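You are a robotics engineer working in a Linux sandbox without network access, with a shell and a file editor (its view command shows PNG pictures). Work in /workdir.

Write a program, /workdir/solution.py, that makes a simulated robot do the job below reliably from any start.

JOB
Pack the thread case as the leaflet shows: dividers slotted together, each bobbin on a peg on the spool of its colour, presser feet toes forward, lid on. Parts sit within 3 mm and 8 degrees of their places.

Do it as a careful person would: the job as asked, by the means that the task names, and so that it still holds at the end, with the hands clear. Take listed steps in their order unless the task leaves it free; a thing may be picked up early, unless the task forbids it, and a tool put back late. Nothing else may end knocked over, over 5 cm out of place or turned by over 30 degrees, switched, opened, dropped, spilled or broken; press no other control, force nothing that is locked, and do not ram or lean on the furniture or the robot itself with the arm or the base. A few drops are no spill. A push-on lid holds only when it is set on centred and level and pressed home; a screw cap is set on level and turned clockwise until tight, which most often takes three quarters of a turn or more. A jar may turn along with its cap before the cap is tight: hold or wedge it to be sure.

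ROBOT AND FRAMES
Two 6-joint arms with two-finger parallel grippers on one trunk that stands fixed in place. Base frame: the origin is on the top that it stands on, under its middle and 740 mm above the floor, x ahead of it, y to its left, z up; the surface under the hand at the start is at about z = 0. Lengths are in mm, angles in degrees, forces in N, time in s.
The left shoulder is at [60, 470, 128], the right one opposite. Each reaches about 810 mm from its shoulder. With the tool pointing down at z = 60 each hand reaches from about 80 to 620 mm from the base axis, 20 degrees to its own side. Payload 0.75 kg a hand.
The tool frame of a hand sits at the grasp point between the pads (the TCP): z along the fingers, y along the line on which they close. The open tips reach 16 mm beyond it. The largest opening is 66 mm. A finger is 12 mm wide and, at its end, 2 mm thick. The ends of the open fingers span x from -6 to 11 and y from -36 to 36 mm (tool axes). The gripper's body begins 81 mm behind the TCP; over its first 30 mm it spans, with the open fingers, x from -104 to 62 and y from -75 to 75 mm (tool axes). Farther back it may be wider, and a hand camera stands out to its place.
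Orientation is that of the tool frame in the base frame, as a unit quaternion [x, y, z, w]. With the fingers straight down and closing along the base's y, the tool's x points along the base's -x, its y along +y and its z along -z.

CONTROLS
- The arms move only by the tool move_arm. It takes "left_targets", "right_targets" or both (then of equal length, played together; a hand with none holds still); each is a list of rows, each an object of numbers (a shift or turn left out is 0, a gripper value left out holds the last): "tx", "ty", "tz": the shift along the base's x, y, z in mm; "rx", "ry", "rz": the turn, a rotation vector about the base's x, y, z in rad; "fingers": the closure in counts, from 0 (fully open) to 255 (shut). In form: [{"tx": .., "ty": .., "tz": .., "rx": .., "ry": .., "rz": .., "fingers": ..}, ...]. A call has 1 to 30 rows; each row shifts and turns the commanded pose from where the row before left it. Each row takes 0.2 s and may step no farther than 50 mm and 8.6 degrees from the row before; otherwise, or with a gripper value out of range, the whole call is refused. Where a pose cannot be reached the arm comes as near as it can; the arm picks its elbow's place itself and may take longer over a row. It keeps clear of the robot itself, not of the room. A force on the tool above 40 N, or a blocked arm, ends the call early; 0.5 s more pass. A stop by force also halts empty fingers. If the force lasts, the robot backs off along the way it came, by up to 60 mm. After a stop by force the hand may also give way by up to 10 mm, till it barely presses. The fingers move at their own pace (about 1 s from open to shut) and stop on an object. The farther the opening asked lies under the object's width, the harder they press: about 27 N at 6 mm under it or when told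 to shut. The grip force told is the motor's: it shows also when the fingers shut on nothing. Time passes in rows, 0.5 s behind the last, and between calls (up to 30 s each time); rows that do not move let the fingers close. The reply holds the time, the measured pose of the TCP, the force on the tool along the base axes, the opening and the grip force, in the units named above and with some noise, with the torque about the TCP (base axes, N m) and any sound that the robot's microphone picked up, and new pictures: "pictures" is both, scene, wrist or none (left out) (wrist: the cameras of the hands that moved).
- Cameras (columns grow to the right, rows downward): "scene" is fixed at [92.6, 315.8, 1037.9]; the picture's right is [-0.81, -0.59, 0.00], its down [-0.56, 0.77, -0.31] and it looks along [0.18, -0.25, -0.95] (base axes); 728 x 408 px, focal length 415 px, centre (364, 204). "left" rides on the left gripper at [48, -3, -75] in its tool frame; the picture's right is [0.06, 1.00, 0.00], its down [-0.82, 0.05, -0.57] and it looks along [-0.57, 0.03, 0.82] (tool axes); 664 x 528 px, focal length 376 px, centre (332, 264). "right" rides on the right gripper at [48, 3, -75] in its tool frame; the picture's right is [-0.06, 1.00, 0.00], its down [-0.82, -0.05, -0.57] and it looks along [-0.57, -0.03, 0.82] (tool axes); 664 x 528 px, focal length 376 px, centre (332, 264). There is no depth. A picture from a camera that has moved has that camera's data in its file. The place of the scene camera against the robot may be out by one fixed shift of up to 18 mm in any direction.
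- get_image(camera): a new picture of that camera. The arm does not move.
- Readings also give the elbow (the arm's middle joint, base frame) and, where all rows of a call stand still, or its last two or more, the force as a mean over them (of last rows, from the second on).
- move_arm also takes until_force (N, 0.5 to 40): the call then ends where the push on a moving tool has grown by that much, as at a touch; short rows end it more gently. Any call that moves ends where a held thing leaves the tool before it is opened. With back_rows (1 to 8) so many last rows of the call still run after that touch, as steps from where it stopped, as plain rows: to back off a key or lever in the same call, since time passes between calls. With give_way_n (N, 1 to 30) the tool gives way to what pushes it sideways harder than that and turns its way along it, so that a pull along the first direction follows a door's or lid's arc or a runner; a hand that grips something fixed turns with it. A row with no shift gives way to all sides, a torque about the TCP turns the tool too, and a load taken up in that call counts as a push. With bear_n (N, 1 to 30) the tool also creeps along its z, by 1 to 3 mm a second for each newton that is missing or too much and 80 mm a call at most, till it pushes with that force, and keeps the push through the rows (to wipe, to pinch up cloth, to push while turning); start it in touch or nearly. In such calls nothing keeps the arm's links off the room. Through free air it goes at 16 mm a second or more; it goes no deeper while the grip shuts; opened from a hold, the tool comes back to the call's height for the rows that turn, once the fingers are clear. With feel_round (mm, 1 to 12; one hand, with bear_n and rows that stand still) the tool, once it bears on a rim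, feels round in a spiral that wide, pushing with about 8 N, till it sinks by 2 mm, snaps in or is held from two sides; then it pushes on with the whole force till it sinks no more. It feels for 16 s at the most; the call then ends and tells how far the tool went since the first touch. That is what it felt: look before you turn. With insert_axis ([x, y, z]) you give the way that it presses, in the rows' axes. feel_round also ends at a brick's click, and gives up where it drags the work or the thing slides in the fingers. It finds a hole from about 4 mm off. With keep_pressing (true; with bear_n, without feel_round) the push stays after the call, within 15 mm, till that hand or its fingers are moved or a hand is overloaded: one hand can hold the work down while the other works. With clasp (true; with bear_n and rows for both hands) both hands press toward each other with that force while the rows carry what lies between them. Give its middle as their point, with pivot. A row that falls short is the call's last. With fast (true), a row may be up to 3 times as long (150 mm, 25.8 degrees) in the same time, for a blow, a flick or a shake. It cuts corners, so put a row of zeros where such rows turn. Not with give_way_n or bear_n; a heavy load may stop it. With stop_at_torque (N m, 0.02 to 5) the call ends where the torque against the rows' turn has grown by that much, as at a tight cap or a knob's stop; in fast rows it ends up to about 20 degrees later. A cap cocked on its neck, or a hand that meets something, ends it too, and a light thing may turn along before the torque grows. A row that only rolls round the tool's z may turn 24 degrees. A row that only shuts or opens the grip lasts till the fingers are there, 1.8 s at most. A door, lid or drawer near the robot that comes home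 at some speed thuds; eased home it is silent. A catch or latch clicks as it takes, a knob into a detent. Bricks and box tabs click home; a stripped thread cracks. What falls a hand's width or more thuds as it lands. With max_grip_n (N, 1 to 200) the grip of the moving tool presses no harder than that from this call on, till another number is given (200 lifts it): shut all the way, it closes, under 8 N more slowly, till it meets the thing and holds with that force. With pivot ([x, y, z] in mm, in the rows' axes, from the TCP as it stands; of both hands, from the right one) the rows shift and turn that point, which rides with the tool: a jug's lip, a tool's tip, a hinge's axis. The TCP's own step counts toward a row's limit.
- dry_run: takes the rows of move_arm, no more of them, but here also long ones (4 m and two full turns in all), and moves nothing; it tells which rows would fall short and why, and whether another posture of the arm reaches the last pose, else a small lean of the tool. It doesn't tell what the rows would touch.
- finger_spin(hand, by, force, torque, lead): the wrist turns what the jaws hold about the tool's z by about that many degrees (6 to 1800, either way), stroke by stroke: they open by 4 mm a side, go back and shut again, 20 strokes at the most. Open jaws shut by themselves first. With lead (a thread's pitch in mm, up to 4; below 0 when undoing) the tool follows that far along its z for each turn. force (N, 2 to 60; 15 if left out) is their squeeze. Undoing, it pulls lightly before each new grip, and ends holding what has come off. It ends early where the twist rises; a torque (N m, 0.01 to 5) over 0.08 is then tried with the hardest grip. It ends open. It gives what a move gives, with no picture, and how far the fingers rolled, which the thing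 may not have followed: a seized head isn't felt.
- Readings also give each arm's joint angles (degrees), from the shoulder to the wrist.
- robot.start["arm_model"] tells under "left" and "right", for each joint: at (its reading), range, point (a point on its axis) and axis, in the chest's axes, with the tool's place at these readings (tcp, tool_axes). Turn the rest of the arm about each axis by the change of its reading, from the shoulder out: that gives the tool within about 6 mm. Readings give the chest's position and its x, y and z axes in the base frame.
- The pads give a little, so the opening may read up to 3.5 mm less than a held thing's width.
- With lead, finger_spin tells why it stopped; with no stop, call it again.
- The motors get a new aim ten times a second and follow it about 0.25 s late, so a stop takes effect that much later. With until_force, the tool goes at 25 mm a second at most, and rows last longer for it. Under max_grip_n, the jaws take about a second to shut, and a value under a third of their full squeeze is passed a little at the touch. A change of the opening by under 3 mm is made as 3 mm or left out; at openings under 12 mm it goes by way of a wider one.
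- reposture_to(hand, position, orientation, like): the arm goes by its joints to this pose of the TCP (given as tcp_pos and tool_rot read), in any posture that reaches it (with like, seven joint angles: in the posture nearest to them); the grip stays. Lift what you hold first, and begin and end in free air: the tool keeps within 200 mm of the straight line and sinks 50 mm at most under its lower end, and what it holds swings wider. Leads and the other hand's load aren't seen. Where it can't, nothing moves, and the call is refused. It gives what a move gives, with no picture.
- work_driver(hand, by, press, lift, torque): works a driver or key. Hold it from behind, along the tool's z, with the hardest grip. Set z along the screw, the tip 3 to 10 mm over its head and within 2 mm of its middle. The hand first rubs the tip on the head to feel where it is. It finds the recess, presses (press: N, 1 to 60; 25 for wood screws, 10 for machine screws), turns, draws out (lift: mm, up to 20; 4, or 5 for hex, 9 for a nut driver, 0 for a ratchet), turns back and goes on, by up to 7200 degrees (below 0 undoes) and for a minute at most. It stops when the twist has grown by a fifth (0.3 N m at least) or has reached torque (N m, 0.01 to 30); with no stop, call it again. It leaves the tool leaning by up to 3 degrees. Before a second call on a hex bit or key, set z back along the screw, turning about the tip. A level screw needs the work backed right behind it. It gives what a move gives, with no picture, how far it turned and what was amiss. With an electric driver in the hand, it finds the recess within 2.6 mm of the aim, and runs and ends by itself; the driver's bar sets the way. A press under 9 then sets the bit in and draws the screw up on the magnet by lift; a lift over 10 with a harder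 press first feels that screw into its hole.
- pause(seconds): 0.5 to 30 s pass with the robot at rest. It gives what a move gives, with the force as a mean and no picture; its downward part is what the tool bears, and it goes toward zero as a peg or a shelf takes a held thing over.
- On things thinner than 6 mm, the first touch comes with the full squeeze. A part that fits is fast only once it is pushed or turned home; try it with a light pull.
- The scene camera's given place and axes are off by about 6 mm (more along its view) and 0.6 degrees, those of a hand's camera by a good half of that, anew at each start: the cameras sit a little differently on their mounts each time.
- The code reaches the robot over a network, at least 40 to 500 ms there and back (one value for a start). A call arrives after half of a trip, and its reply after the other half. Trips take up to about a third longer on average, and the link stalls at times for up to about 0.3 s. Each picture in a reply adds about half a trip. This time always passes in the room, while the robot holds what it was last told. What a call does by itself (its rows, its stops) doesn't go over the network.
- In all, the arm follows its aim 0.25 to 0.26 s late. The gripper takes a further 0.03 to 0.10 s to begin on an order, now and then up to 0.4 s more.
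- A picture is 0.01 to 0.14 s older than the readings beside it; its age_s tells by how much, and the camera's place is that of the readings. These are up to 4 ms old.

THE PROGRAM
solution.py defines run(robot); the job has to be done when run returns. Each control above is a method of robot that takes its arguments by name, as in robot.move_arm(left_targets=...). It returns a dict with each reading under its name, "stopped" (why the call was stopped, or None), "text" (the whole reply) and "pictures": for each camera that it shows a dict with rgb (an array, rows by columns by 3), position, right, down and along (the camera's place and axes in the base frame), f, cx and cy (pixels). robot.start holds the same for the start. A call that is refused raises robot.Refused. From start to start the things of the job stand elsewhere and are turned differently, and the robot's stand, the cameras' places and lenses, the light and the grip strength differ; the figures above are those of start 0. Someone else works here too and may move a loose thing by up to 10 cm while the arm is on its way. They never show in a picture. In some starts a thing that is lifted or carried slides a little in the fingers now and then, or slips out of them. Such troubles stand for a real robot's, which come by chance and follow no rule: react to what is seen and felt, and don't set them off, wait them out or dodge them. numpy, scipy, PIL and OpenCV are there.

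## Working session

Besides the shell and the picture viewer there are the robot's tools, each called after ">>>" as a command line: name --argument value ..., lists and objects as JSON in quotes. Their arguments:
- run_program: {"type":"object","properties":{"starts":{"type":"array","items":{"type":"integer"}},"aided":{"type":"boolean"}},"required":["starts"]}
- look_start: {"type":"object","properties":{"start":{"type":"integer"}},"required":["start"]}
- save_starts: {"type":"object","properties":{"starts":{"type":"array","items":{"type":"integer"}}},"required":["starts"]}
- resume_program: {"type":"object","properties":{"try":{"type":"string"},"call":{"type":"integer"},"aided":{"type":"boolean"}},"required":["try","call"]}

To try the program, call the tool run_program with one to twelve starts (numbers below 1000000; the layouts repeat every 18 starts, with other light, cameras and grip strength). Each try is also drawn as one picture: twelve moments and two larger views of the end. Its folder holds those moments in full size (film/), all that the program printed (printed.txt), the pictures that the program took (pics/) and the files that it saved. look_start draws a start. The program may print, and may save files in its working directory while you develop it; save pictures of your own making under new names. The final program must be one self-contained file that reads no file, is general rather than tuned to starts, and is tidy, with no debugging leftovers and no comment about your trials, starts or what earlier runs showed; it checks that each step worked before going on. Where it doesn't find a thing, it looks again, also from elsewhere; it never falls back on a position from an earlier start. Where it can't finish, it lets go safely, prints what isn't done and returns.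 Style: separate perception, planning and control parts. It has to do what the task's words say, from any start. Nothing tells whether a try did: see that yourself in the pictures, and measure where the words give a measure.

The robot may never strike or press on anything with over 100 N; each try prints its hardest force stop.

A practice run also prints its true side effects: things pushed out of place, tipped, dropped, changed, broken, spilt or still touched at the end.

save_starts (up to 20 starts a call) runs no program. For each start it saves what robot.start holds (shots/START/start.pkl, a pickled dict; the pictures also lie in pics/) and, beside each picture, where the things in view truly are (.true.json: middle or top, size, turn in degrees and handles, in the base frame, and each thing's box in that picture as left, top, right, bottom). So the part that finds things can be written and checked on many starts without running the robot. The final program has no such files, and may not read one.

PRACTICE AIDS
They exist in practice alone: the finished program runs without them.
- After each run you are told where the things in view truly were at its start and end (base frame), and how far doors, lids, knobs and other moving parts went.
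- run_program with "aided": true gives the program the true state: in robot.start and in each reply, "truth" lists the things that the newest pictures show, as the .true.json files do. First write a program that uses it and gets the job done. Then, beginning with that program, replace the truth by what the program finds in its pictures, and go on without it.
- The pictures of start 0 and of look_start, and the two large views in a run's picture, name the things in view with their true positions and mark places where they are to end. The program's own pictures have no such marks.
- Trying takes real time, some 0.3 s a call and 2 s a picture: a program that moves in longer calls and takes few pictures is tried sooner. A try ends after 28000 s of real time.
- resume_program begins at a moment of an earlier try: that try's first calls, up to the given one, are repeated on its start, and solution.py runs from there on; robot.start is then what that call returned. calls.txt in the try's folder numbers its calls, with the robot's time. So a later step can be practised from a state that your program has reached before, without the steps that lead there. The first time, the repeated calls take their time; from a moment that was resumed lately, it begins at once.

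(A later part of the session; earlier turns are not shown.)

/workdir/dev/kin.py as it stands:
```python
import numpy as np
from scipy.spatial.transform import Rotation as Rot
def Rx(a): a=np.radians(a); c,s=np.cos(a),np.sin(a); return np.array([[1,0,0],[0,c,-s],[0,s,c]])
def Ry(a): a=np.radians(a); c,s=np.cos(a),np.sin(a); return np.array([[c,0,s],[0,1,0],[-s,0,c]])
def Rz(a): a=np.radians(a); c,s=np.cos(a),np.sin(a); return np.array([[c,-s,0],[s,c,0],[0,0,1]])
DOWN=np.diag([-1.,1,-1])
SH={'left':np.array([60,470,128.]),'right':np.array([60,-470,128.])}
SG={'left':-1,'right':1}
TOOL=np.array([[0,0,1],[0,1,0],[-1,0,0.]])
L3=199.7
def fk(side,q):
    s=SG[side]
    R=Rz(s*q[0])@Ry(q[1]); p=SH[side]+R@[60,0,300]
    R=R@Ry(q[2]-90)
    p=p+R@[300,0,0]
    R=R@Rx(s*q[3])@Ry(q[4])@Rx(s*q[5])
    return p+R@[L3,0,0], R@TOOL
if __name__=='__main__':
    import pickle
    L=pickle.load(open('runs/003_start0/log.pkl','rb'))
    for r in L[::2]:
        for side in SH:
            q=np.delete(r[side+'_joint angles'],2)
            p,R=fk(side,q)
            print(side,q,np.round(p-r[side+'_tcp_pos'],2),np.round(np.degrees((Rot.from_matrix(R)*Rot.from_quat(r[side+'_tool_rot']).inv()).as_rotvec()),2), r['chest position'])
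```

```bash
cd /workdir; python3 - <<'EOF'
s=open('dev/kin.py').read()
s=s[:s.index("if __name__")]
s+='''
LO=np.array([-175,-104,2,-175,-105,-175.]); HI=np.array([175,70,178,175,126,175.])
L1=np.hypot(60,300); A1=np.degrees(np.arctan2(60,300))
def ik(side,p,R):
    s=SG[side]
    w=np.asarray(p,float)-L3*R[:,2]-SH[side]
    az=np.degrees(np.arctan2(w[1],w[0])); r=np.hypot(w[0],w[1]); d=np.linalg.norm(w)
    c=(d*d-L1*L1-300**2)/(2*L1*300)
    if abs(c)>=1: return None
    bend=np.degrees(np.arccos(c))
    up=np.degrees(np.arctan2(w[2],r)+np.arctan2(300*np.sin(np.radians(bend)),L1+300*c))
    q2=90-up-A1; q3=bend+A1
    M=(Rz(az)@Ry(q2+q3-90)).T@R@TOOL.T
    q5=np.degrees(np.arccos(np.clip(M[0,0],-1,1)))
    q4=np.degrees(np.arctan2(M[1,0],-M[2,0])); q6=np.degrees(np.arctan2(M[0,1],M[0,2]))
    q=np.array([s*az,q2,q3,s*q4,q5,s*q6])
    return q if np.all(q>LO) and np.all(q<HI) else None
'''
open('dev/kin.py','w').write(s)
EOF
cat > dev/xlib.py <<'EOF'
import numpy as np, pickle, time, os
from kin import *
LOG=[]
CAM=np.array([48,0,-75.]); ALONG=np.array([-.57,0,.82])
def tool(yaw,pitch=0,roll=0): return Rz(yaw)@Ry(-pitch)@Rx(roll)@DOWN
def view(target,yaw,pitch,dist,off=0):
    R=tool(yaw,pitch)
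    d=Ry(off)@ALONG
    return np.array(target,float)-R@(d*dist+CAM),R
class Arm:
    def __init__(s,robot,side):
        s.r=robot; s.side=side
        s.p=np.array(robot.start[side+'_tcp_pos']); s.R=Rot.from_quat(robot.start[side+'_tool_rot']).as_matrix()
    def go(s,p,R,pic='wrist',tag='',still=2,fingers=None,step=40,**kw):
        p=np.array(p,float); d=p-s.p; rv=Rot.from_matrix(R@s.R.T).as_rotvec()
        if ik(s.side,p,R) is None: print('UNREACH',tag,p); return None
        n=int(max(1,np.ceil(np.linalg.norm(d)/step),np.ceil(np.degrees(np.linalg.norm(rv))/8)))
        rows=[dict(tx=d[0]/n,ty=d[1]/n,tz=d[2]/n,rx=rv[0]/n,ry=rv[1]/n,rz=rv[2]/n) for _ in range(n)]+[{}]*still
        rows=[{k:float(v) for k,v in r.items()} for r in rows]
        if fingers is not None: rows[0]['fingers']=fingers
        r=s.r.move_arm(**{s.side+'_targets':rows},pictures=pic,**kw)
        s.p=p; s.R=R
        mp=np.array(r[s.side+'_tcp_pos']); mR=Rot.from_quat(r[s.side+'_tool_rot']).as_matrix()
        s.mp=mp; s.mR=mR
        print(len(LOG),tag,s.side,np.round(p,1),'err',np.round(mp-p,1),np.round(np.degrees(Rot.from_matrix(mR@R.T).as_rotvec()),1),r['stopped'],'REACH' if 'reach' in r['text'] else '')
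        LOG.append(dict(r,cmd=(s.side,p,R),tag=tag))
        return r
def save(): pickle.dump(LOG,open('log.pkl','wb'))
EOF
cat > solution.py <<'EOF'
import sys; sys.path.insert(0,'/workdir/dev')
from xlib import *
def run(robot):
    L=Arm(robot,'left'); R=Arm(robot,'right')
    R.go([250,-400,250],DOWN,pic='none')
    def shot(A,t,yaw,pitch,dist,tag,off=0,via=0):
        p,Rm=view(t,yaw,pitch,dist,off)
        if via: 
            A.go([A.p[0],A.p[1],via],A.R,pic='none'); A.go([p[0],p[1],via],Rm,pic='none')
        A.go(p,Rm,tag=tag)
    L.go([400,200,230],tool(0,20),pic='none')
    for y in (190,90,0):
        shot(L,[640,y,110],0,25,200,'leaf')
    L.go([400,200,200],tool(0,20),pic='none')
    # case
    shot(L,[347,40,15],-45,-10,260,'case')
    shot(L,[280,40,15],0,20,170,'case front')
    shot(L,[410,75,15],0,-10,150,'case far guide')
    shot(L,[350,140,15],45,-10,150,'case left guide',via=150)
    shot(L,[406,373,20],0,-20,250,'rack',via=180)
    shot(L,[406,373,20],0,20,190,'rack2')
    shot(L,[406,373,20],-80,-10,220,'rack3')
    shot(L,[287,338,25],0,10,170,'bobbins',via=150)
    shot(L,[241,211,19],0,20,150,'peg')
    shot(L,[241,211,19],0,45,150,'peg')
    shot(L,[328,201,40],0,0,150,'spool',via=150)
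    L.go([250,400,200],DOWN,pic='none')
    shot(R,[298,-285,25],12,-20,150,'block')
    shot(R,[298,-285,25],12,20,150,'block')
    shot(R,[298,-285,25],-78,0,150,'block',via=130)
    shot(R,[181,-178,19],65,20,135,'white',via=130)
    shot(R,[181,-178,19],155,-10,135,'white',via=130)
    shot(R,[455,-80,19],0,15,150,'gold',via=180)
    shot(R,[455,-80,19],85,15,150,'gold',via=180)
    shot(R,[480,-250,60],0,10,270,'lid',via=220)
    shot(R,[320,-150,40],30,25,190,'oil',via=220)
    shot(R,[200,-50,30],60,25,190,'tin',via=220)
    R.go([250,-400,250],DOWN,pic='scene')
    save()
EOF
python3 - <<'EOF'
import sys; sys.path.insert(0,'/workdir/dev')
from kin import *
import json
for s in 'left','right':
    q=np.array([20,10,80,20,70,-30.]); print(ik(s,*fk(s,q)))
import pickle
L=pickle.load(open('runs/003_start0/log.pkl','rb'))
seen={}
for r in L:
    for t in r.get('truth',[]): seen[(t['name'],tuple(t['centre']))]=t
for k,t in seen.items(): print(k,t['size'],t['yaw'],{a:b for a,b in t.items() if a not in ('name','centre','size','yaw','box','tilt')})
EOF
```

```text
[ 20.  10.  80.  20.  70. -30.]
[ 20.  10.  80.  20.  70. -30.]
('thread case', (347.0, 40.0, 15.0)) [215.0, 138.0, 30.0] -92.0 {'foot_top_z': [0.0, 30.0]}
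('long divider', (446.0, 374.0, 22.0)) [197.0, 4.0, 24.0] -88.0 {'foot_top_z': [10.0, 34.0]}
('short divider', (366.0, 372.0, 22.0)) [119.0, 4.0, 24.0] -88.0 {'foot_top_z': [10.0, 34.0]}
('short divider', (406.0, 373.0, 22.0)) [119.0, 4.0, 24.0] -88.0 {'foot_top_z': [10.0, 34.0]}
('red spool', (432.0, 192.0, 29.0)) [44.0, 42.0, 58.0] 88.0 {'foot_top_z': [0.0, 58.0]}
('bobbin peg', (243.0, 43.0, 19.0)) [21.0, 21.0, 38.0] -1.0 {'foot_top_z': [0.0, 38.0]}
('red bobbin', (299.0, 281.0, 30.0)) [25.0, 24.0, 11.0] -78.0 {'foot_top_z': [24.0, 35.0]}
('teal spool', (328.0, 201.0, 29.0)) [44.0, 42.0, 58.0] -170.0 {'foot_top_z': [0.0, 58.0]}
('bobbin peg', (313.0, -210.0, 19.0)) [21.0, 21.0, 38.0] 67.0 {'foot_top_z': [0.0, 38.0]}
('teal bobbin', (275.0, 395.0, 30.0)) [25.0, 24.0, 11.0] -78.0 {'foot_top_z': [24.0, 35.0]}
('purple spool', (117.0, 176.0, 29.0)) [44.0, 42.0, 58.0] -143.0 {'foot_top_z': [0.0, 58.0]}
('bobbin peg', (241.0, 211.0, 19.0)) [21.0, 21.0, 38.0] -79.0 {'foot_top_z': [0.0, 38.0]}
('purple bobbin', (287.0, 338.0, 30.0)) [25.0, 24.0, 11.0] -78.0 {'foot_top_z': [24.0, 35.0]}
('foot block', (298.0, -285.0, 19.0)) [59.0, 46.0, 38.0] -78.0 {'foot_top_z': [0.0, 38.0]}
('gold presser foot', (455.0, -80.0, 19.0)) [12.0, 36.0, 38.0] 175.0 {'foot_top_z': [0.0, 38.0]}
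('white presser foot', (181.0, -178.0, 19.0)) [12.0, 36.0, 38.0] 65.0 {'foot_top_z': [0.0, 38.0]}
('black presser foot', (165.0, -322.0, 19.0)) [12.0, 36.0, 38.0] 172.0 {'foot_top_z': [0.0, 38.0]}
```

```bash
cd /workdir; sed -i "s/shot(L,\[241,211,19\],0,45,150,'peg')/shot(L,[241,211,19],-60,25,150,'peg')/" solution.py; python3 - <<'EOF'
import json,glob
seen={}
for f in glob.glob('shots/*/pics/*.true.json'):
    for t in json.load(open(f))['things']:
        seen.setdefault(t['name'],set()).add((tuple(t['size']),tuple(t['foot_top_z'])))
for k,v in seen.items(): print(k,v)
EOF
```

```text
thread case {((215.0, 138.0, 30.0), (0.0, 30.0))}
long divider {((197.0, 4.0, 24.0), (10.0, 34.0))}
short divider {((119.0, 4.0, 24.0), (10.0, 34.0))}
red spool {((44.0, 42.0, 58.0), (0.0, 58.0))}
bobbin peg {((21.0, 21.0, 38.0), (0.0, 38.0)), ((21.0, 21.0, 38.0), (-2.0, 23.0)), ((21.0, 21.0, 38.0), (-11.0, 32.0)), ((21.0, 21.0, 38.0), (10.0, 48.0))}
red bobbin {((25.0, 24.0, 11.0), (24.0, 35.0))}
teal spool {((44.0, 42.0, 58.0), (0.0, 58.0))}
teal bobbin {((25.0, 24.0, 11.0), (24.0, 35.0))}
purple spool {((44.0, 42.0, 58.0), (0.0, 58.0))}
purple bobbin {((25.0, 24.0, 11.0), (24.0, 35.0))}
foot block {((59.0, 46.0, 38.0), (0.0, 38.0))}
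gold presser foot {((12.0, 36.0, 38.0), (0.0, 38.0))}
white presser foot {((12.0, 36.0, 38.0), (0.0, 38.0))}
black presser foot {((12.0, 36.0, 38.0), (0.0, 38.0))}
oil bottle {((42.0, 42.0, 78.0), (0.0, 78.0))}
```

>>> run_program --starts '[0]' --aided true

```text
start 0: the program ran to its end; ended at 115 s after 52 calls; force stops 0; side effects: none; picture: runs/004_start0/film.png
truly, at the start (base frame, mm): thread case middle [347.0, 40.0, 15.0], turned -92.0 degrees; long divider middle [446.0, 374.0, 22.0], turned -88.0 degrees; short divider middle [366.0, 372.0, 22.0], turned -88.0 degrees; short divider middle [406.0, 373.0, 22.0], turned -88.0 degrees; red spool middle [432.0, 192.0, 29.0], turned 88.0 degrees; bobbin peg middle [243.0, 43.0, 19.0], turned -1.0 degrees; red bobbin middle [299.0, 281.0, 30.0], turned -78.0 degrees; teal spool middle [328.0, 201.0, 29.0], turned -170.0 degrees; bobbin peg middle [313.0, -210.0, 19.0], turned 67.0 degrees; teal bobbin middle [275.0, 395.0, 30.0], turned -78.0 degrees; purple spool middle [117.0, 176.0, 29.0], turned -143.0 degrees; bobbin peg middle [241.0, 211.0, 19.0], turned -79.0 degrees; purple bobbin middle [287.0, 338.0, 30.0], turned -78.0 degrees; foot block middle [298.0, -285.0, 19.0], turned -78.0 degrees; gold presser foot middle [455.0, -80.0, 19.0], turned 175.0 degrees; white presser foot middle [181.0, -178.0, 19.0], turned 65.0 degrees
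truly, at the end (base frame, mm): thread case middle [347.0, 40.0, 15.0], turned -92.0 degrees; long divider middle [446.0, 374.0, 22.0], turned -88.0 degrees; short divider middle [366.0, 372.0, 22.0], turned -88.0 degrees; short divider middle [406.0, 373.0, 22.0], turned -88.0 degrees; red spool middle [432.0, 192.0, 29.0], turned 88.0 degrees; bobbin peg middle [243.0, 43.0, 19.0], turned -1.0 degrees; red bobbin middle [299.0, 281.0, 30.0], turned -78.0 degrees; teal spool middle [328.0, 201.0, 29.0], turned -170.0 degrees; bobbin peg middle [313.0, -210.0, 19.0], turned 67.0 degrees; purple spool middle [117.0, 176.0, 29.0], turned -143.0 degrees; bobbin peg middle [241.0, 211.0, 19.0], turned -79.0 degrees; foot block middle [298.0, -285.0, 19.0], turned -78.0 degrees; gold presser foot middle [455.0, -80.0, 19.0], turned 175.0 degrees; white presser foot middle [181.0, -178.0, 19.0], turned 65.0 degrees; black presser foot middle [165.0, -322.0, 19.0], turned 172.0 degrees; oil bottle middle [318.0, -134.0, 39.0], turned 85.0 degrees
t [189.3 211.   51.3] err [0.6 6.1 4.3] [-0.2 -0.3 -0. ] None 
20 peg left [213.9 258.   46.7] err [-2.4  0.5  5.5] [-0.7  1.1 -1.1] None 
21  left [213.9 258.  150. ] err [-4.5  3.3 -0.5] [ 0.1  1.7 -1.3] None 
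22  left [290.5 201.  150. ] err [-4.2  3.   1.3] [ 0.  -0.2 -0.7] None 
23 spool left [290.5 201.   88. ] err [-1.6  0.7  5.6] [-0.6 -0.7 -0.6] None 
24  left [250. 400. 200.] err [-3.2  0.7  2.4] [-0.5  0.5 -0.2] None 
25 block right [ 279.6 -288.9   82.9] err [-4.7 -4.1  4.7] [ 0.6  0.4 -0.7] None 
26 block right [ 247.5 -295.7   57.3] err [-0.8 -1.9  6.1] [0.5 0.3 0.1] None 
27  right [ 247.5 -295.7  130. ] err [-2.9 -5.5  0.6] [0.  0.5 0. ] None 
28  right [ 290.2 -248.3  130. ] err [-4.7 -1.   3.5] [-1.6 -0.7  1.1] None 
29 block right [ 290.2 -248.3   73. ] err [-2.9  1.3  9. ] [-0.9 -1.2  0.9] None 
30  right [ 290.2 -248.3  130. ] err [-4.8 -1.6  0.2] [-2.  -0.1  0.5] None 
31  right [ 164.3 -213.7  130. ] err [ 1.1 -0.9  5.2] [ 0.5  0.9 -0.1] None 
32 white right [ 164.3 -213.7   42.6] err [-0.7 -0.9  8.7] [1.1 0.7 0.4] None 
33  right [ 164.3 -213.7  130. ] err [-1.4 -5.2 -0.7] [-0.1  1.2 -0. ] None 
34  right [ 201.2 -187.4  130. ] err [-0.7 -4.   3.4] [-1.6  2.1 -0.9] None 
35 white right [ 201.2 -187.4   59.2] err [ 0.5 -0.9  8.4] [-1.   1.8 -0.3] None 
36  right [ 201.2 -187.4  180. ] err [ 0.3 -2.7 -1.5] [-2.5  2.2 -0.8] None 
37  right [406.4 -80.  180. ] err [-3.9  1.5 -1. ] [0.1 0.1 1.3] None 
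38 gold right [406.4 -80.   55.7] err [-3.5  1.6  4.8] [ 0.6 -0.3  1. ] None 
39  right [406.4 -80.  180. ] err [ -2.    1.8 -12.1] [-0.9  0.7  0.5] None 
40  right [ 450.8 -128.5  180. ] err [-3.1  1.8 -0.2] [0.1 2.2 0.4] None 
41 gold right [ 450.8 -128.5   55.7] err [ 5.5  8.9 33.9] [ 3.  -1.3  0.5] None 
42  right [ 450.8 -128.5  220. ] err [-2.   2.9 -8.6] [-0.4  2.9  0.6] None 
43  right [ 350.3 -250.   220. ] err [2.9 2.3 2.1] [0.5 0.2 0. ] None 
44 lid right [ 350.3 -250.   185.8] err [0.7 0.3 4.9] [0.7 0.1 0.2] None 
45  right [ 350.3 -250.   220. ] err [-0.4 -1.2 -3.4] [-0.1  0.9 -0.4] None 
46  right [ 243.1 -194.4  220. ] err [1.3 0.8 3.8] [0.6 0.7 0.2] None 
47 oil right [ 243.1 -194.4   87.7] err [ 0.8 -0.2  7.1] [0.9 0.2 0.4] None 
48  right [ 243.1 -194.4  220. ] err [ 0.2 -1.9 -3. ] [-0.3  0.9  0.3] None 
49  right [ 155.6 -126.9  220. ] err [ 0.8 -3.6  0.2] [-0.   1.  -0.2] None 
50 tin right [ 155.6 -126.9   77.7] err [0.1 0.4 8.2] [0.9 0.8 0.5] None 
51  right [ 250. -400.  250.] err [-2.6  2.5  3. ] [0.8 0.  0.3] None
```

```bash
cd /workdir; cat > dev/mont.py <<'EOF'
import pickle,sys,numpy as np,cv2
def load(run): return pickle.load(open(f'/workdir/runs/{run}/log.pkl','rb'))
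def pic(r):
    p=r['pictures']
    for k in ('left','right','scene'):
        if k in p: return p[k]
def montage(ims,cols,path,labels=None):
    h=max(i.shape[0] for i in ims); w=max(i.shape[1] for i in ims)
    rows=(len(ims)+cols-1)//cols
    out=np.zeros((rows*h,cols*w,3),np.uint8)
    for k,i in enumerate(ims):
        y,x=(k//cols)*h,(k%cols)*w
        out[y:y+i.shape[0],x:x+i.shape[1]]=i
        if labels: cv2.putText(out,str(labels[k]),(x+3,y+14),0,0.45,(255,255,0),1)
    cv2.imwrite(path,out[:,:,::-1])
def zoom(im,box,k,rot=False):
    x0,y0,x1,y1=box
    c=cv2.resize(im[y0:y1,x0:x1],None,fx=k,fy=k,interpolation=cv2.INTER_CUBIC)
    return np.ascontiguousarray(c[::-1,::-1]) if rot else c
EOF
head -20 runs/004_start0/printed.txt; cd dev; python3 -c "
from mont import *
L=load('004_start0')
ims=[zoom(pic(r)['rgb'],(0,0,664,528),1,True) for r in L if r['tag']=='leaf']
montage(ims,2,'../v/a.png')
"
```

```text
0  right [ 250. -400.  250.] err [0.  2.7 7.7] [ 0.6 -0.3  0.2] None 
1  left [400. 200. 230.] err [-0.2 -3.1 -3. ] [-0.1  0.4 -0.4] None 
2 leaf left [542.6 190.  162.8] err [-6.2  0.3 -3.9] [-0.1  0.8 -0.5] None 
3 leaf left [542.6  90.  162.8] err [-2.3  1.3 -3.7] [ 0.1  0.6 -0.8] None 
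UNREACH leaf [542.57066076   0.         162.76858777]
4  left [400. 200. 200.] err [ 1.3  1.2 -2.6] [ 0.1  0.2 -0.1] None 
5 case left [294.2  92.8 168.5] err [0.  3.9 1. ] [-0.1  0.8  0.6] None 
6 case front left [212.   40.   58.8] err [1.3 1.7 5.1] [-0.5 -0.7 -0.4] None 
7 case far guide left [381.4  75.   68.8] err [-2.7  4.1 -1.4] [ 0.  -0.   0.5] None 
8  left [381.4  75.  150. ] err [ -1.6   2.2 -14.3] [ 1.   1.  -0.1] None 
9  left [329.8 119.8 150. ] err [ 1.8  1.8 -4.5] [ 1.1  0.  -0.1] None 
10 case left guide left [329.8 119.8  68.8] err [2.4 2.4 5.6] [ 0.2 -0.9  0.4] None 
11  left [329.8 119.8 180. ] err [ 0.3  4.1 -8.3] [1.6 0.2 0.2] None 
12  left [361.7 373.  180. ] err [ 0.  -1.   1.3] [-0.6  0.5  0.6] None 
13 rack left [361.7 373.  174.5] err [ 0.5 -1.2  3.4] [-0.7  0.2  0.5] None 
14 rack2 left [321.7 373.   75.3] err [-1.6  2.6  6.1] [-0.4  0.1 -0.2] None 
15 rack3 left [395.9 430.  137.2] err [-4.1 -0.5  3. ] [-0.8  2.3  0.3] None 
16  left [395.9 430.  150. ] err [-4.4 -0.2 -2.3] [-0.5  3.   0.3] None 
17  left [227.7 338.  150. ] err [-0.5  2.3  5.5] [-1.  -0.2 -0.2] None 
18 bobbins left [227.7 338.   79.9] err [-0.7  0.8  9. ] [-0.9 -0.6  0. ] None 
```

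View /workdir/v/a.png

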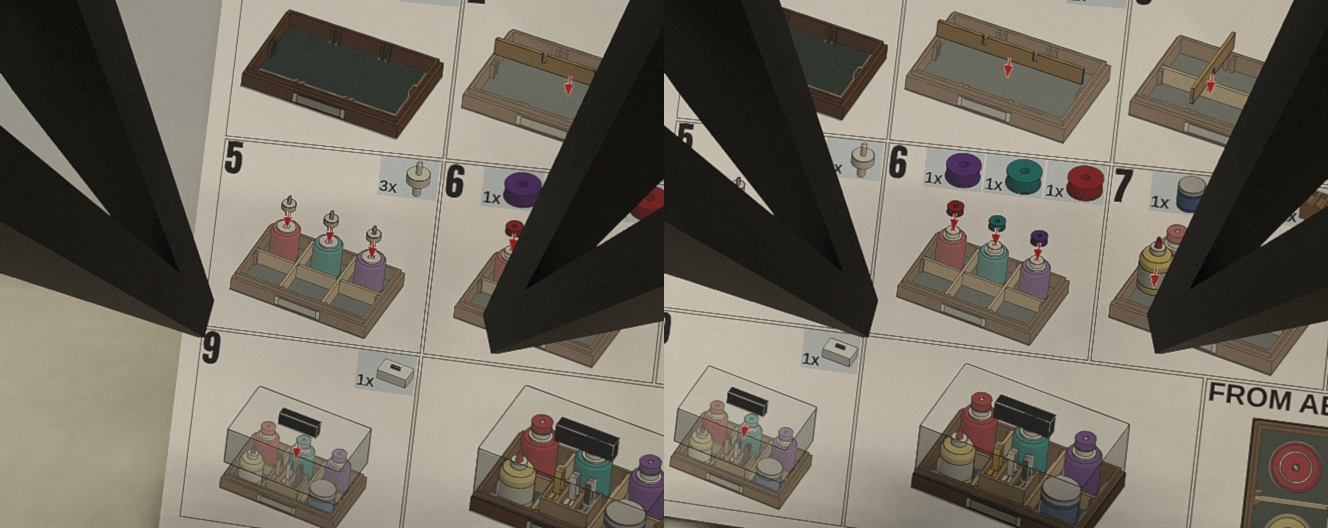

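```bash
cd /workdir/dev; python3 -c "
from mont import *
L=load('004_start0')
ims=[zoom(pic(L[i])['rgb'],(0,0,664,528),1,True) for i in (5,6,7,10)]
montage(ims,2,'../v/a.png')
ims=[zoom(pic(L[i])['rgb'],(0,0,664,528),1,True) for i in (13,14,15,18)]
montage(ims,2,'../v/b.png')
"
```

```text
(no output)
```

View /workdir/v/a.png

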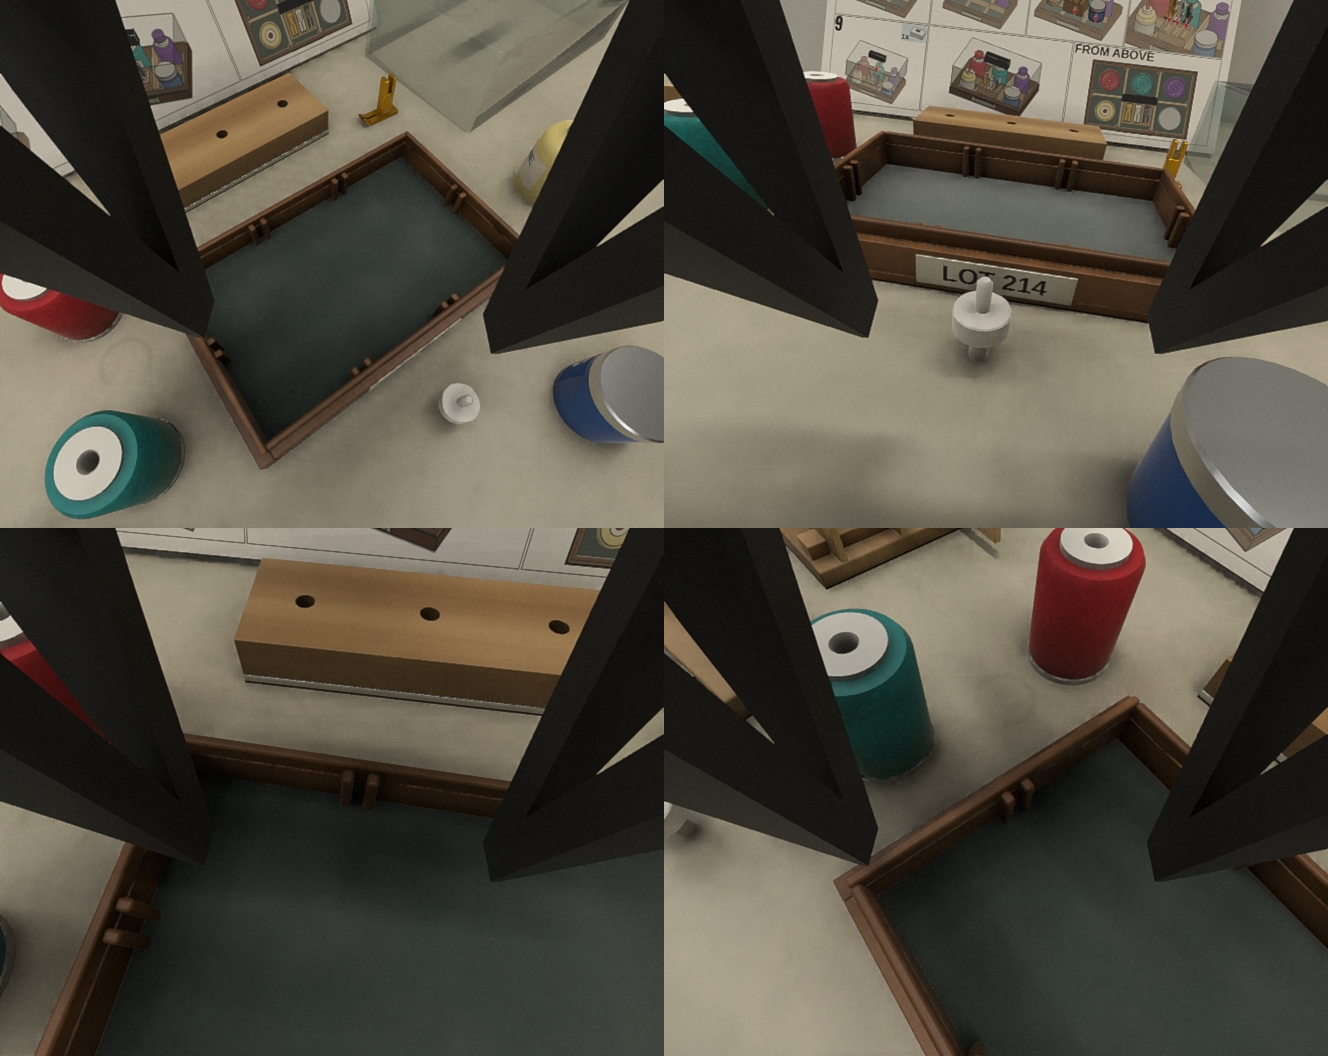

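View /workdir/v/b.png

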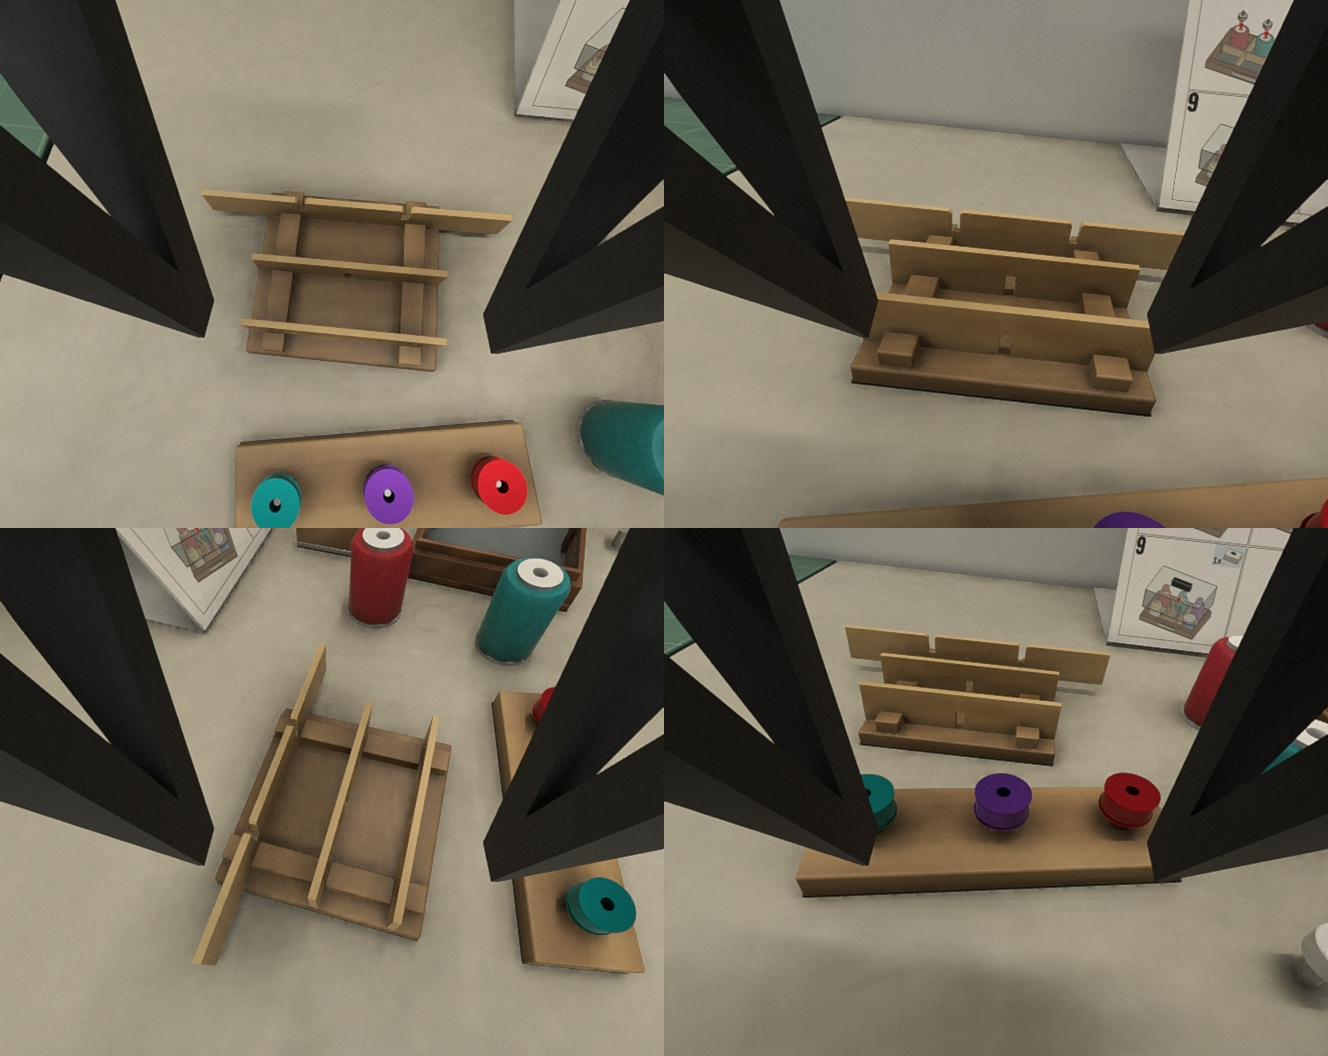

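```bash
cd /workdir/dev; python3 -c "
from mont import *
L=load('004_start0')
ids=(19,20,23,25,26,29,32,35,38)
ims=[zoom(pic(L[i])['rgb'],(222,160,442,360),2,True) for i in ids]
montage(ims,3,'../v/a.png',ids)
ids=(44,47,50,41)
ims=[zoom(pic(L[i])['rgb'],(0,0,664,528),1,True) for i in ids]
montage(ims,2,'../v/b.png',ids)
"
```

```text
(no output)
```

View /workdir/v/a.png

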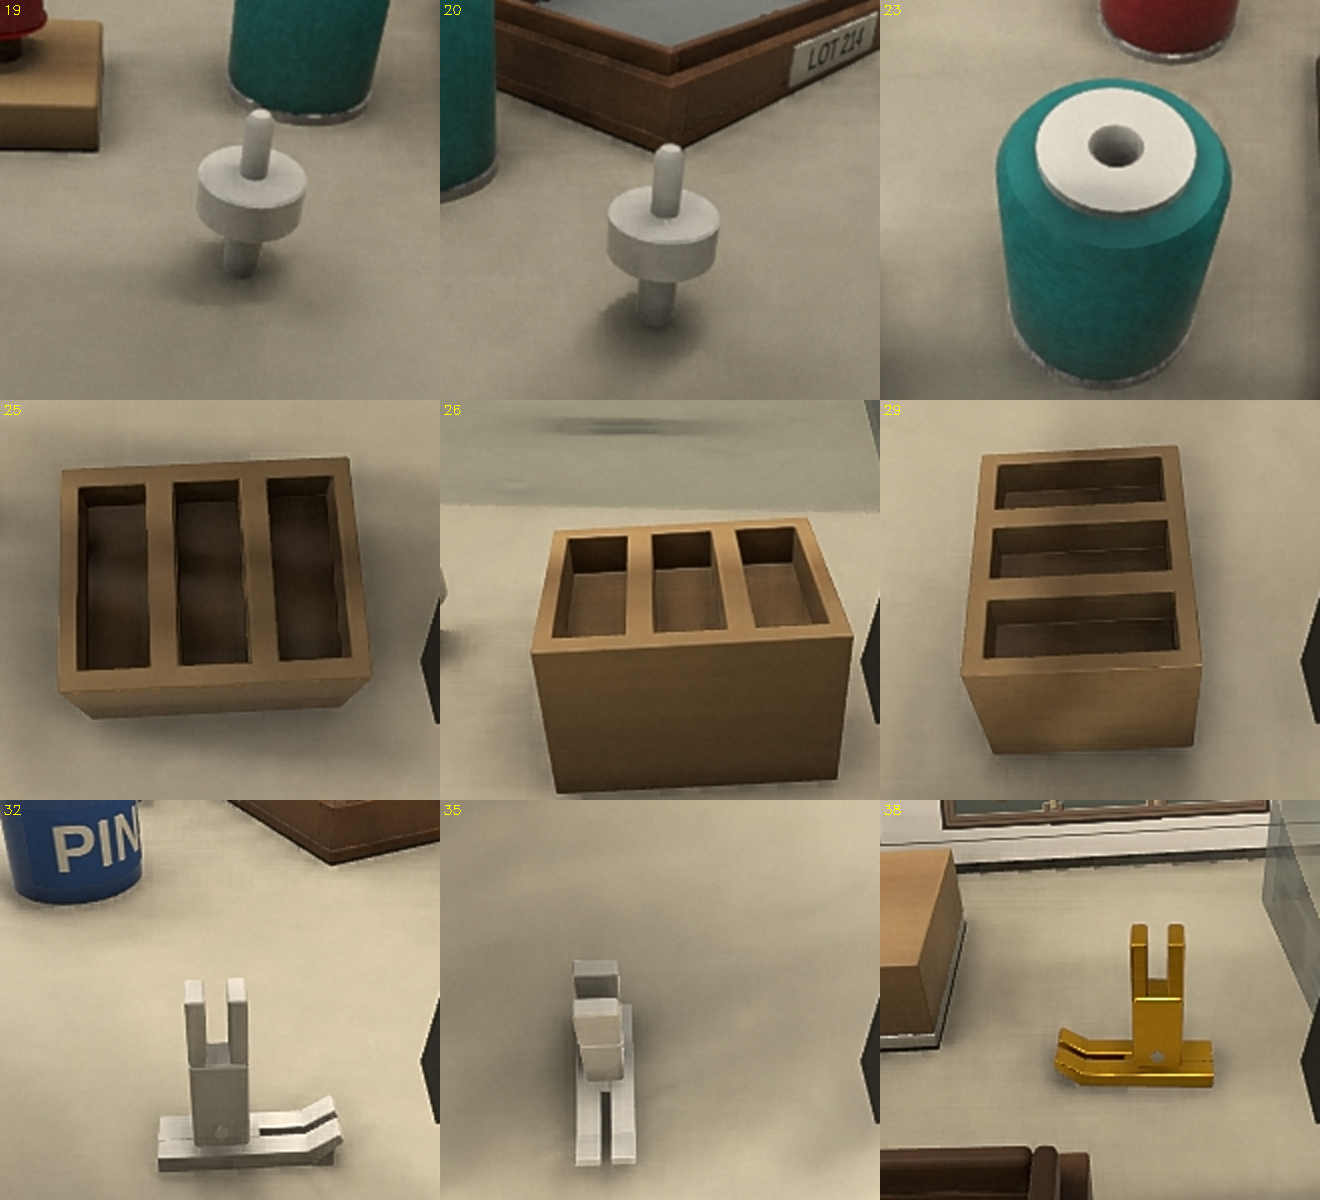

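View /workdir/v/b.png

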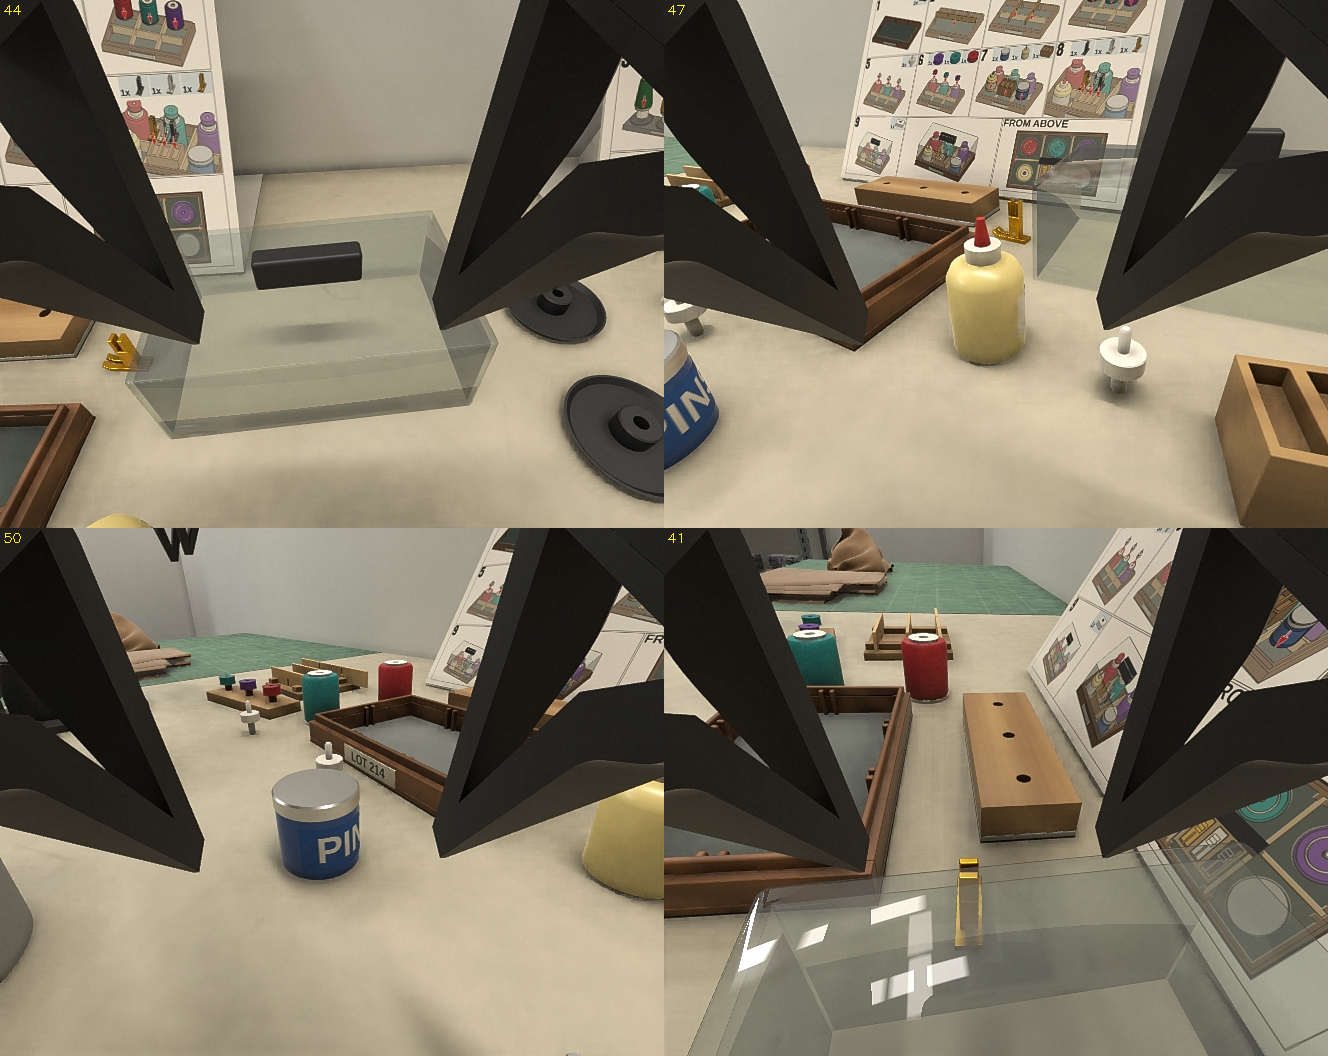

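```bash
cd /workdir
cat > solution.py <<'EOF'
import sys; sys.path.insert(0,'/workdir/dev')
from xlib import *
def run(robot):
    L=Arm(robot,'left'); R=Arm(robot,'right')
    R.go([300,-330,150],DOWN,pic='none')
    rng=np.random.default_rng(0)
    def both(qs,tag,still=0,n=1):
        kw={}
        for A,q in zip((L,R),qs):
            p,Rm=fk(A.side,q); d=(p-A.p)/n; rv=Rot.from_matrix(Rm@A.R.T).as_rotvec()/n
            kw[A.side+'_targets']=[dict(zip(('tx','ty','tz','rx','ry','rz'),map(float,np.r_[d,rv])))]*n+[{}]*still
            A.p,A.R=p,Rm
        r=robot.move_arm(**kw); r.pop('truth',None); LOG.append(dict(r,q=np.array(qs),tag=tag))
    for pl,pr in (([300,50,150],[300,-330,150]),([300,330,150],[300,-50,150])):
        L.go([pl[0],max(pl[1],L.p[1]),170],tool(-30),pic='none'); R.go([pr[0],min(pr[1],R.p[1]),170],tool(30),pic='none')
        L.go(pl,tool(-30),pic='none'); R.go(pr,tool(30),pic='none')
        q0=np.array([ik('left',L.p,L.R),ik('right',R.p,R.R)])
        sc=np.array([1,1,1,2.5,2.5,2.5])
        for x in np.r_[np.arange(0,1.6,.15),np.arange(1.5,-1.6,-.15),np.arange(-1.5,0.1,.15)]:
            both(q0+x*sc,'tri')
        for k in range(25):
            both(q0+rng.normal(0,.7,(2,6))*sc,'rand',n=1 if k<12 else 4)
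        for k in range(3): both(LOG[-1]['q'],'still')
    save()
EOF
```

```text
(no output)
```

>>> run_program --starts '[0]'

```text
start 0: the program ran to its end; ended at 155 s after 151 calls; force stops 0; side effects: none; picture: runs/005_start0/film.png
truly, at the start (base frame, mm): thread case middle [347.0, 40.0, 15.0], turned -92.0 degrees; long divider middle [446.0, 374.0, 22.0], turned -88.0 degrees; short divider middle [366.0, 372.0, 22.0], turned -88.0 degrees; short divider middle [406.0, 373.0, 22.0], turned -88.0 degrees; red spool middle [432.0, 192.0, 29.0], turned 88.0 degrees; bobbin peg middle [243.0, 43.0, 19.0], turned -1.0 degrees; red bobbin middle [299.0, 281.0, 30.0], turned -78.0 degrees; teal spool middle [328.0, 201.0, 29.0], turned -170.0 degrees; bobbin peg middle [313.0, -210.0, 19.0], turned 67.0 degrees; teal bobbin middle [275.0, 395.0, 30.0], turned -78.0 degrees; purple spool middle [117.0, 176.0, 29.0], turned -143.0 degrees; bobbin peg middle [241.0, 211.0, 19.0], turned -79.0 degrees; purple bobbin middle [287.0, 338.0, 30.0], turned -78.0 degrees; foot block middle [298.0, -285.0, 19.0], turned -78.0 degrees; gold presser foot middle [455.0, -80.0, 19.0], turned 175.0 degrees; white presser foot middle [181.0, -178.0, 19.0], turned 65.0 degrees
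truly, at the end (base frame, mm): thread case middle [347.0, 40.0, 15.0], turned -92.0 degrees; long divider middle [446.0, 374.0, 22.0], turned -88.0 degrees; short divider middle [366.0, 372.0, 22.0], turned -88.0 degrees; short divider middle [406.0, 373.0, 22.0], turned -88.0 degrees; red spool middle [432.0, 192.0, 29.0], turned 88.0 degrees; bobbin peg middle [243.0, 43.0, 19.0], turned -1.0 degrees; red bobbin middle [299.0, 281.0, 30.0], turned -78.0 degrees; teal spool middle [328.0, 201.0, 29.0], turned -170.0 degrees; bobbin peg middle [313.0, -210.0, 19.0], turned 67.0 degrees; purple spool middle [117.0, 176.0, 29.0], turned -143.0 degrees; bobbin peg middle [241.0, 211.0, 19.0], turned -79.0 degrees; foot block middle [298.0, -285.0, 19.0], turned -78.0 degrees; white presser foot middle [181.0, -178.0, 19.0], turned 65.0 degrees; black presser foot middle [165.0, -322.0, 19.0], turned 172.0 degrees; oil bottle middle [318.0, -134.0, 39.0], turned 85.0 degrees; pin tin middle [193.0, -29.0, 23.0], turned 31.0 degrees
0  right [ 300. -330.  150.] err [-1.6  0.7  5.5] [0.6 0.1 0.1] None 
1  left [300.  127.4 170. ] err [ 2.1  0.6 -3.4] [-0.   0.8  0.6] None 
2  right [ 300. -330.  170.] err [-4.4 -0.9  1.2] [0.4 1.3 0.1] None 
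3  left [300.  50. 150.] err [-1.5  3.5  1.5] [-0.1  0.5 -0.1] None 
4  right [ 300. -330.  150.] err [-2.2  0.4  9.4] [ 1.2 -0.1  0.1] None 
76  left [300. 330. 170.] err [-0.7 -2.9  3.3] [-0.8  0.7  0.2] None 
77  right [ 300.  -326.9  170. ] err [-2.6 -2.   0.4] [ 0.6  1.5 -0.5] None 
78  left [300. 330. 150.] err [-0.6 -2.3  7.5] [-1.   0.2  0.2] None 
79  right [300. -50. 150.] err [ 0.9 -2.8 -0.1] [0.1 0.6 0.1] None
```

```bash
cd /workdir/dev; python3 -c "import matplotlib" ; cat > plot.py <<'EOF'
import numpy as np, cv2
COL=[(200,0,0),(0,140,0),(0,0,220),(200,120,0),(150,0,150),(0,150,150)]
def panel(series,w=420,h=200,title='',lines=True):
    im=np.full((h,w,3),255,np.uint8)
    xs=np.concatenate([np.asarray(s[0],float) for s in series]); ys=np.concatenate([np.asarray(s[1],float) for s in series])
    x0,x1,y0,y1=np.nanmin(xs),np.nanmax(xs),np.nanmin(ys),np.nanmax(ys); x1+=1e-9; y1+=1e-9
    f=lambda x,y:(int(38+(x-x0)/(x1-x0)*(w-45)),int(h-15-(y-y0)/(y1-y0)*(h-30)))
    if y0<0<y1: cv2.line(im,f(x0,0),f(x1,0),(200,200,200))
    for k,(x,y) in enumerate(series):
        P=[f(a,b) for a,b in zip(x,y) if np.isfinite(a+b)]
        for i,p in enumerate(P):
            cv2.circle(im,p,2,COL[k%6],-1)
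            if lines and i: cv2.line(im,P[i-1],p,COL[k%6],1)
    for t,p in ((f'{y1:.3g}',(0,18)),(f'{y0:.3g}',(0,h-15)),(f'{x0:.3g}',(38,h-2)),(f'{x1:.3g}',(w-40,h-2)),(title,(w//3,11))): cv2.putText(im,t,p,0,.38,(0,0,0),1)
    return im
EOF
python3 - <<'EOF'
from mont import *; from plot import *; from kin import *
L=[r for r in load('005_start0') if 'q' in r]
def meas(r,s):
    q=ik(s,r[s+'_tcp_pos'],Rot.from_quat(r[s+'_tool_rot']).as_matrix()); return q
ims=[]
n=len(L)//2
for j in range(6):
  for a,s,part in ((0,'left',L[:n]),(0,'left',L[n:]),(1,'right',L[n:])):
    qc=np.array([r['q'][a] for r in part]); qm=np.array([meas(r,s) for r in part]); tri=np.array([r['tag']=='tri' for r in part])
    e=qm-qc
    dq=np.r_[0,np.diff(qc[:,j])]
    ims.append(panel([(qc[tri,j]-qc[0,j],e[tri,j]),],title=f'{s} j{j+1}',w=220,h=150))
    ims.append(panel([(dq[~tri][:12],e[~tri,j][:12]),(dq[~tri][12:],e[~tri,j][12:])],title='rand',w=220,h=150,lines=False))
montage(ims,6,'../v/a.png')
EOF
```

```text
Traceback (most recent call last):
  File "<string>", line 1, in <module>
    import matplotlib
ModuleNotFoundError: No module named 'matplotlib'
```

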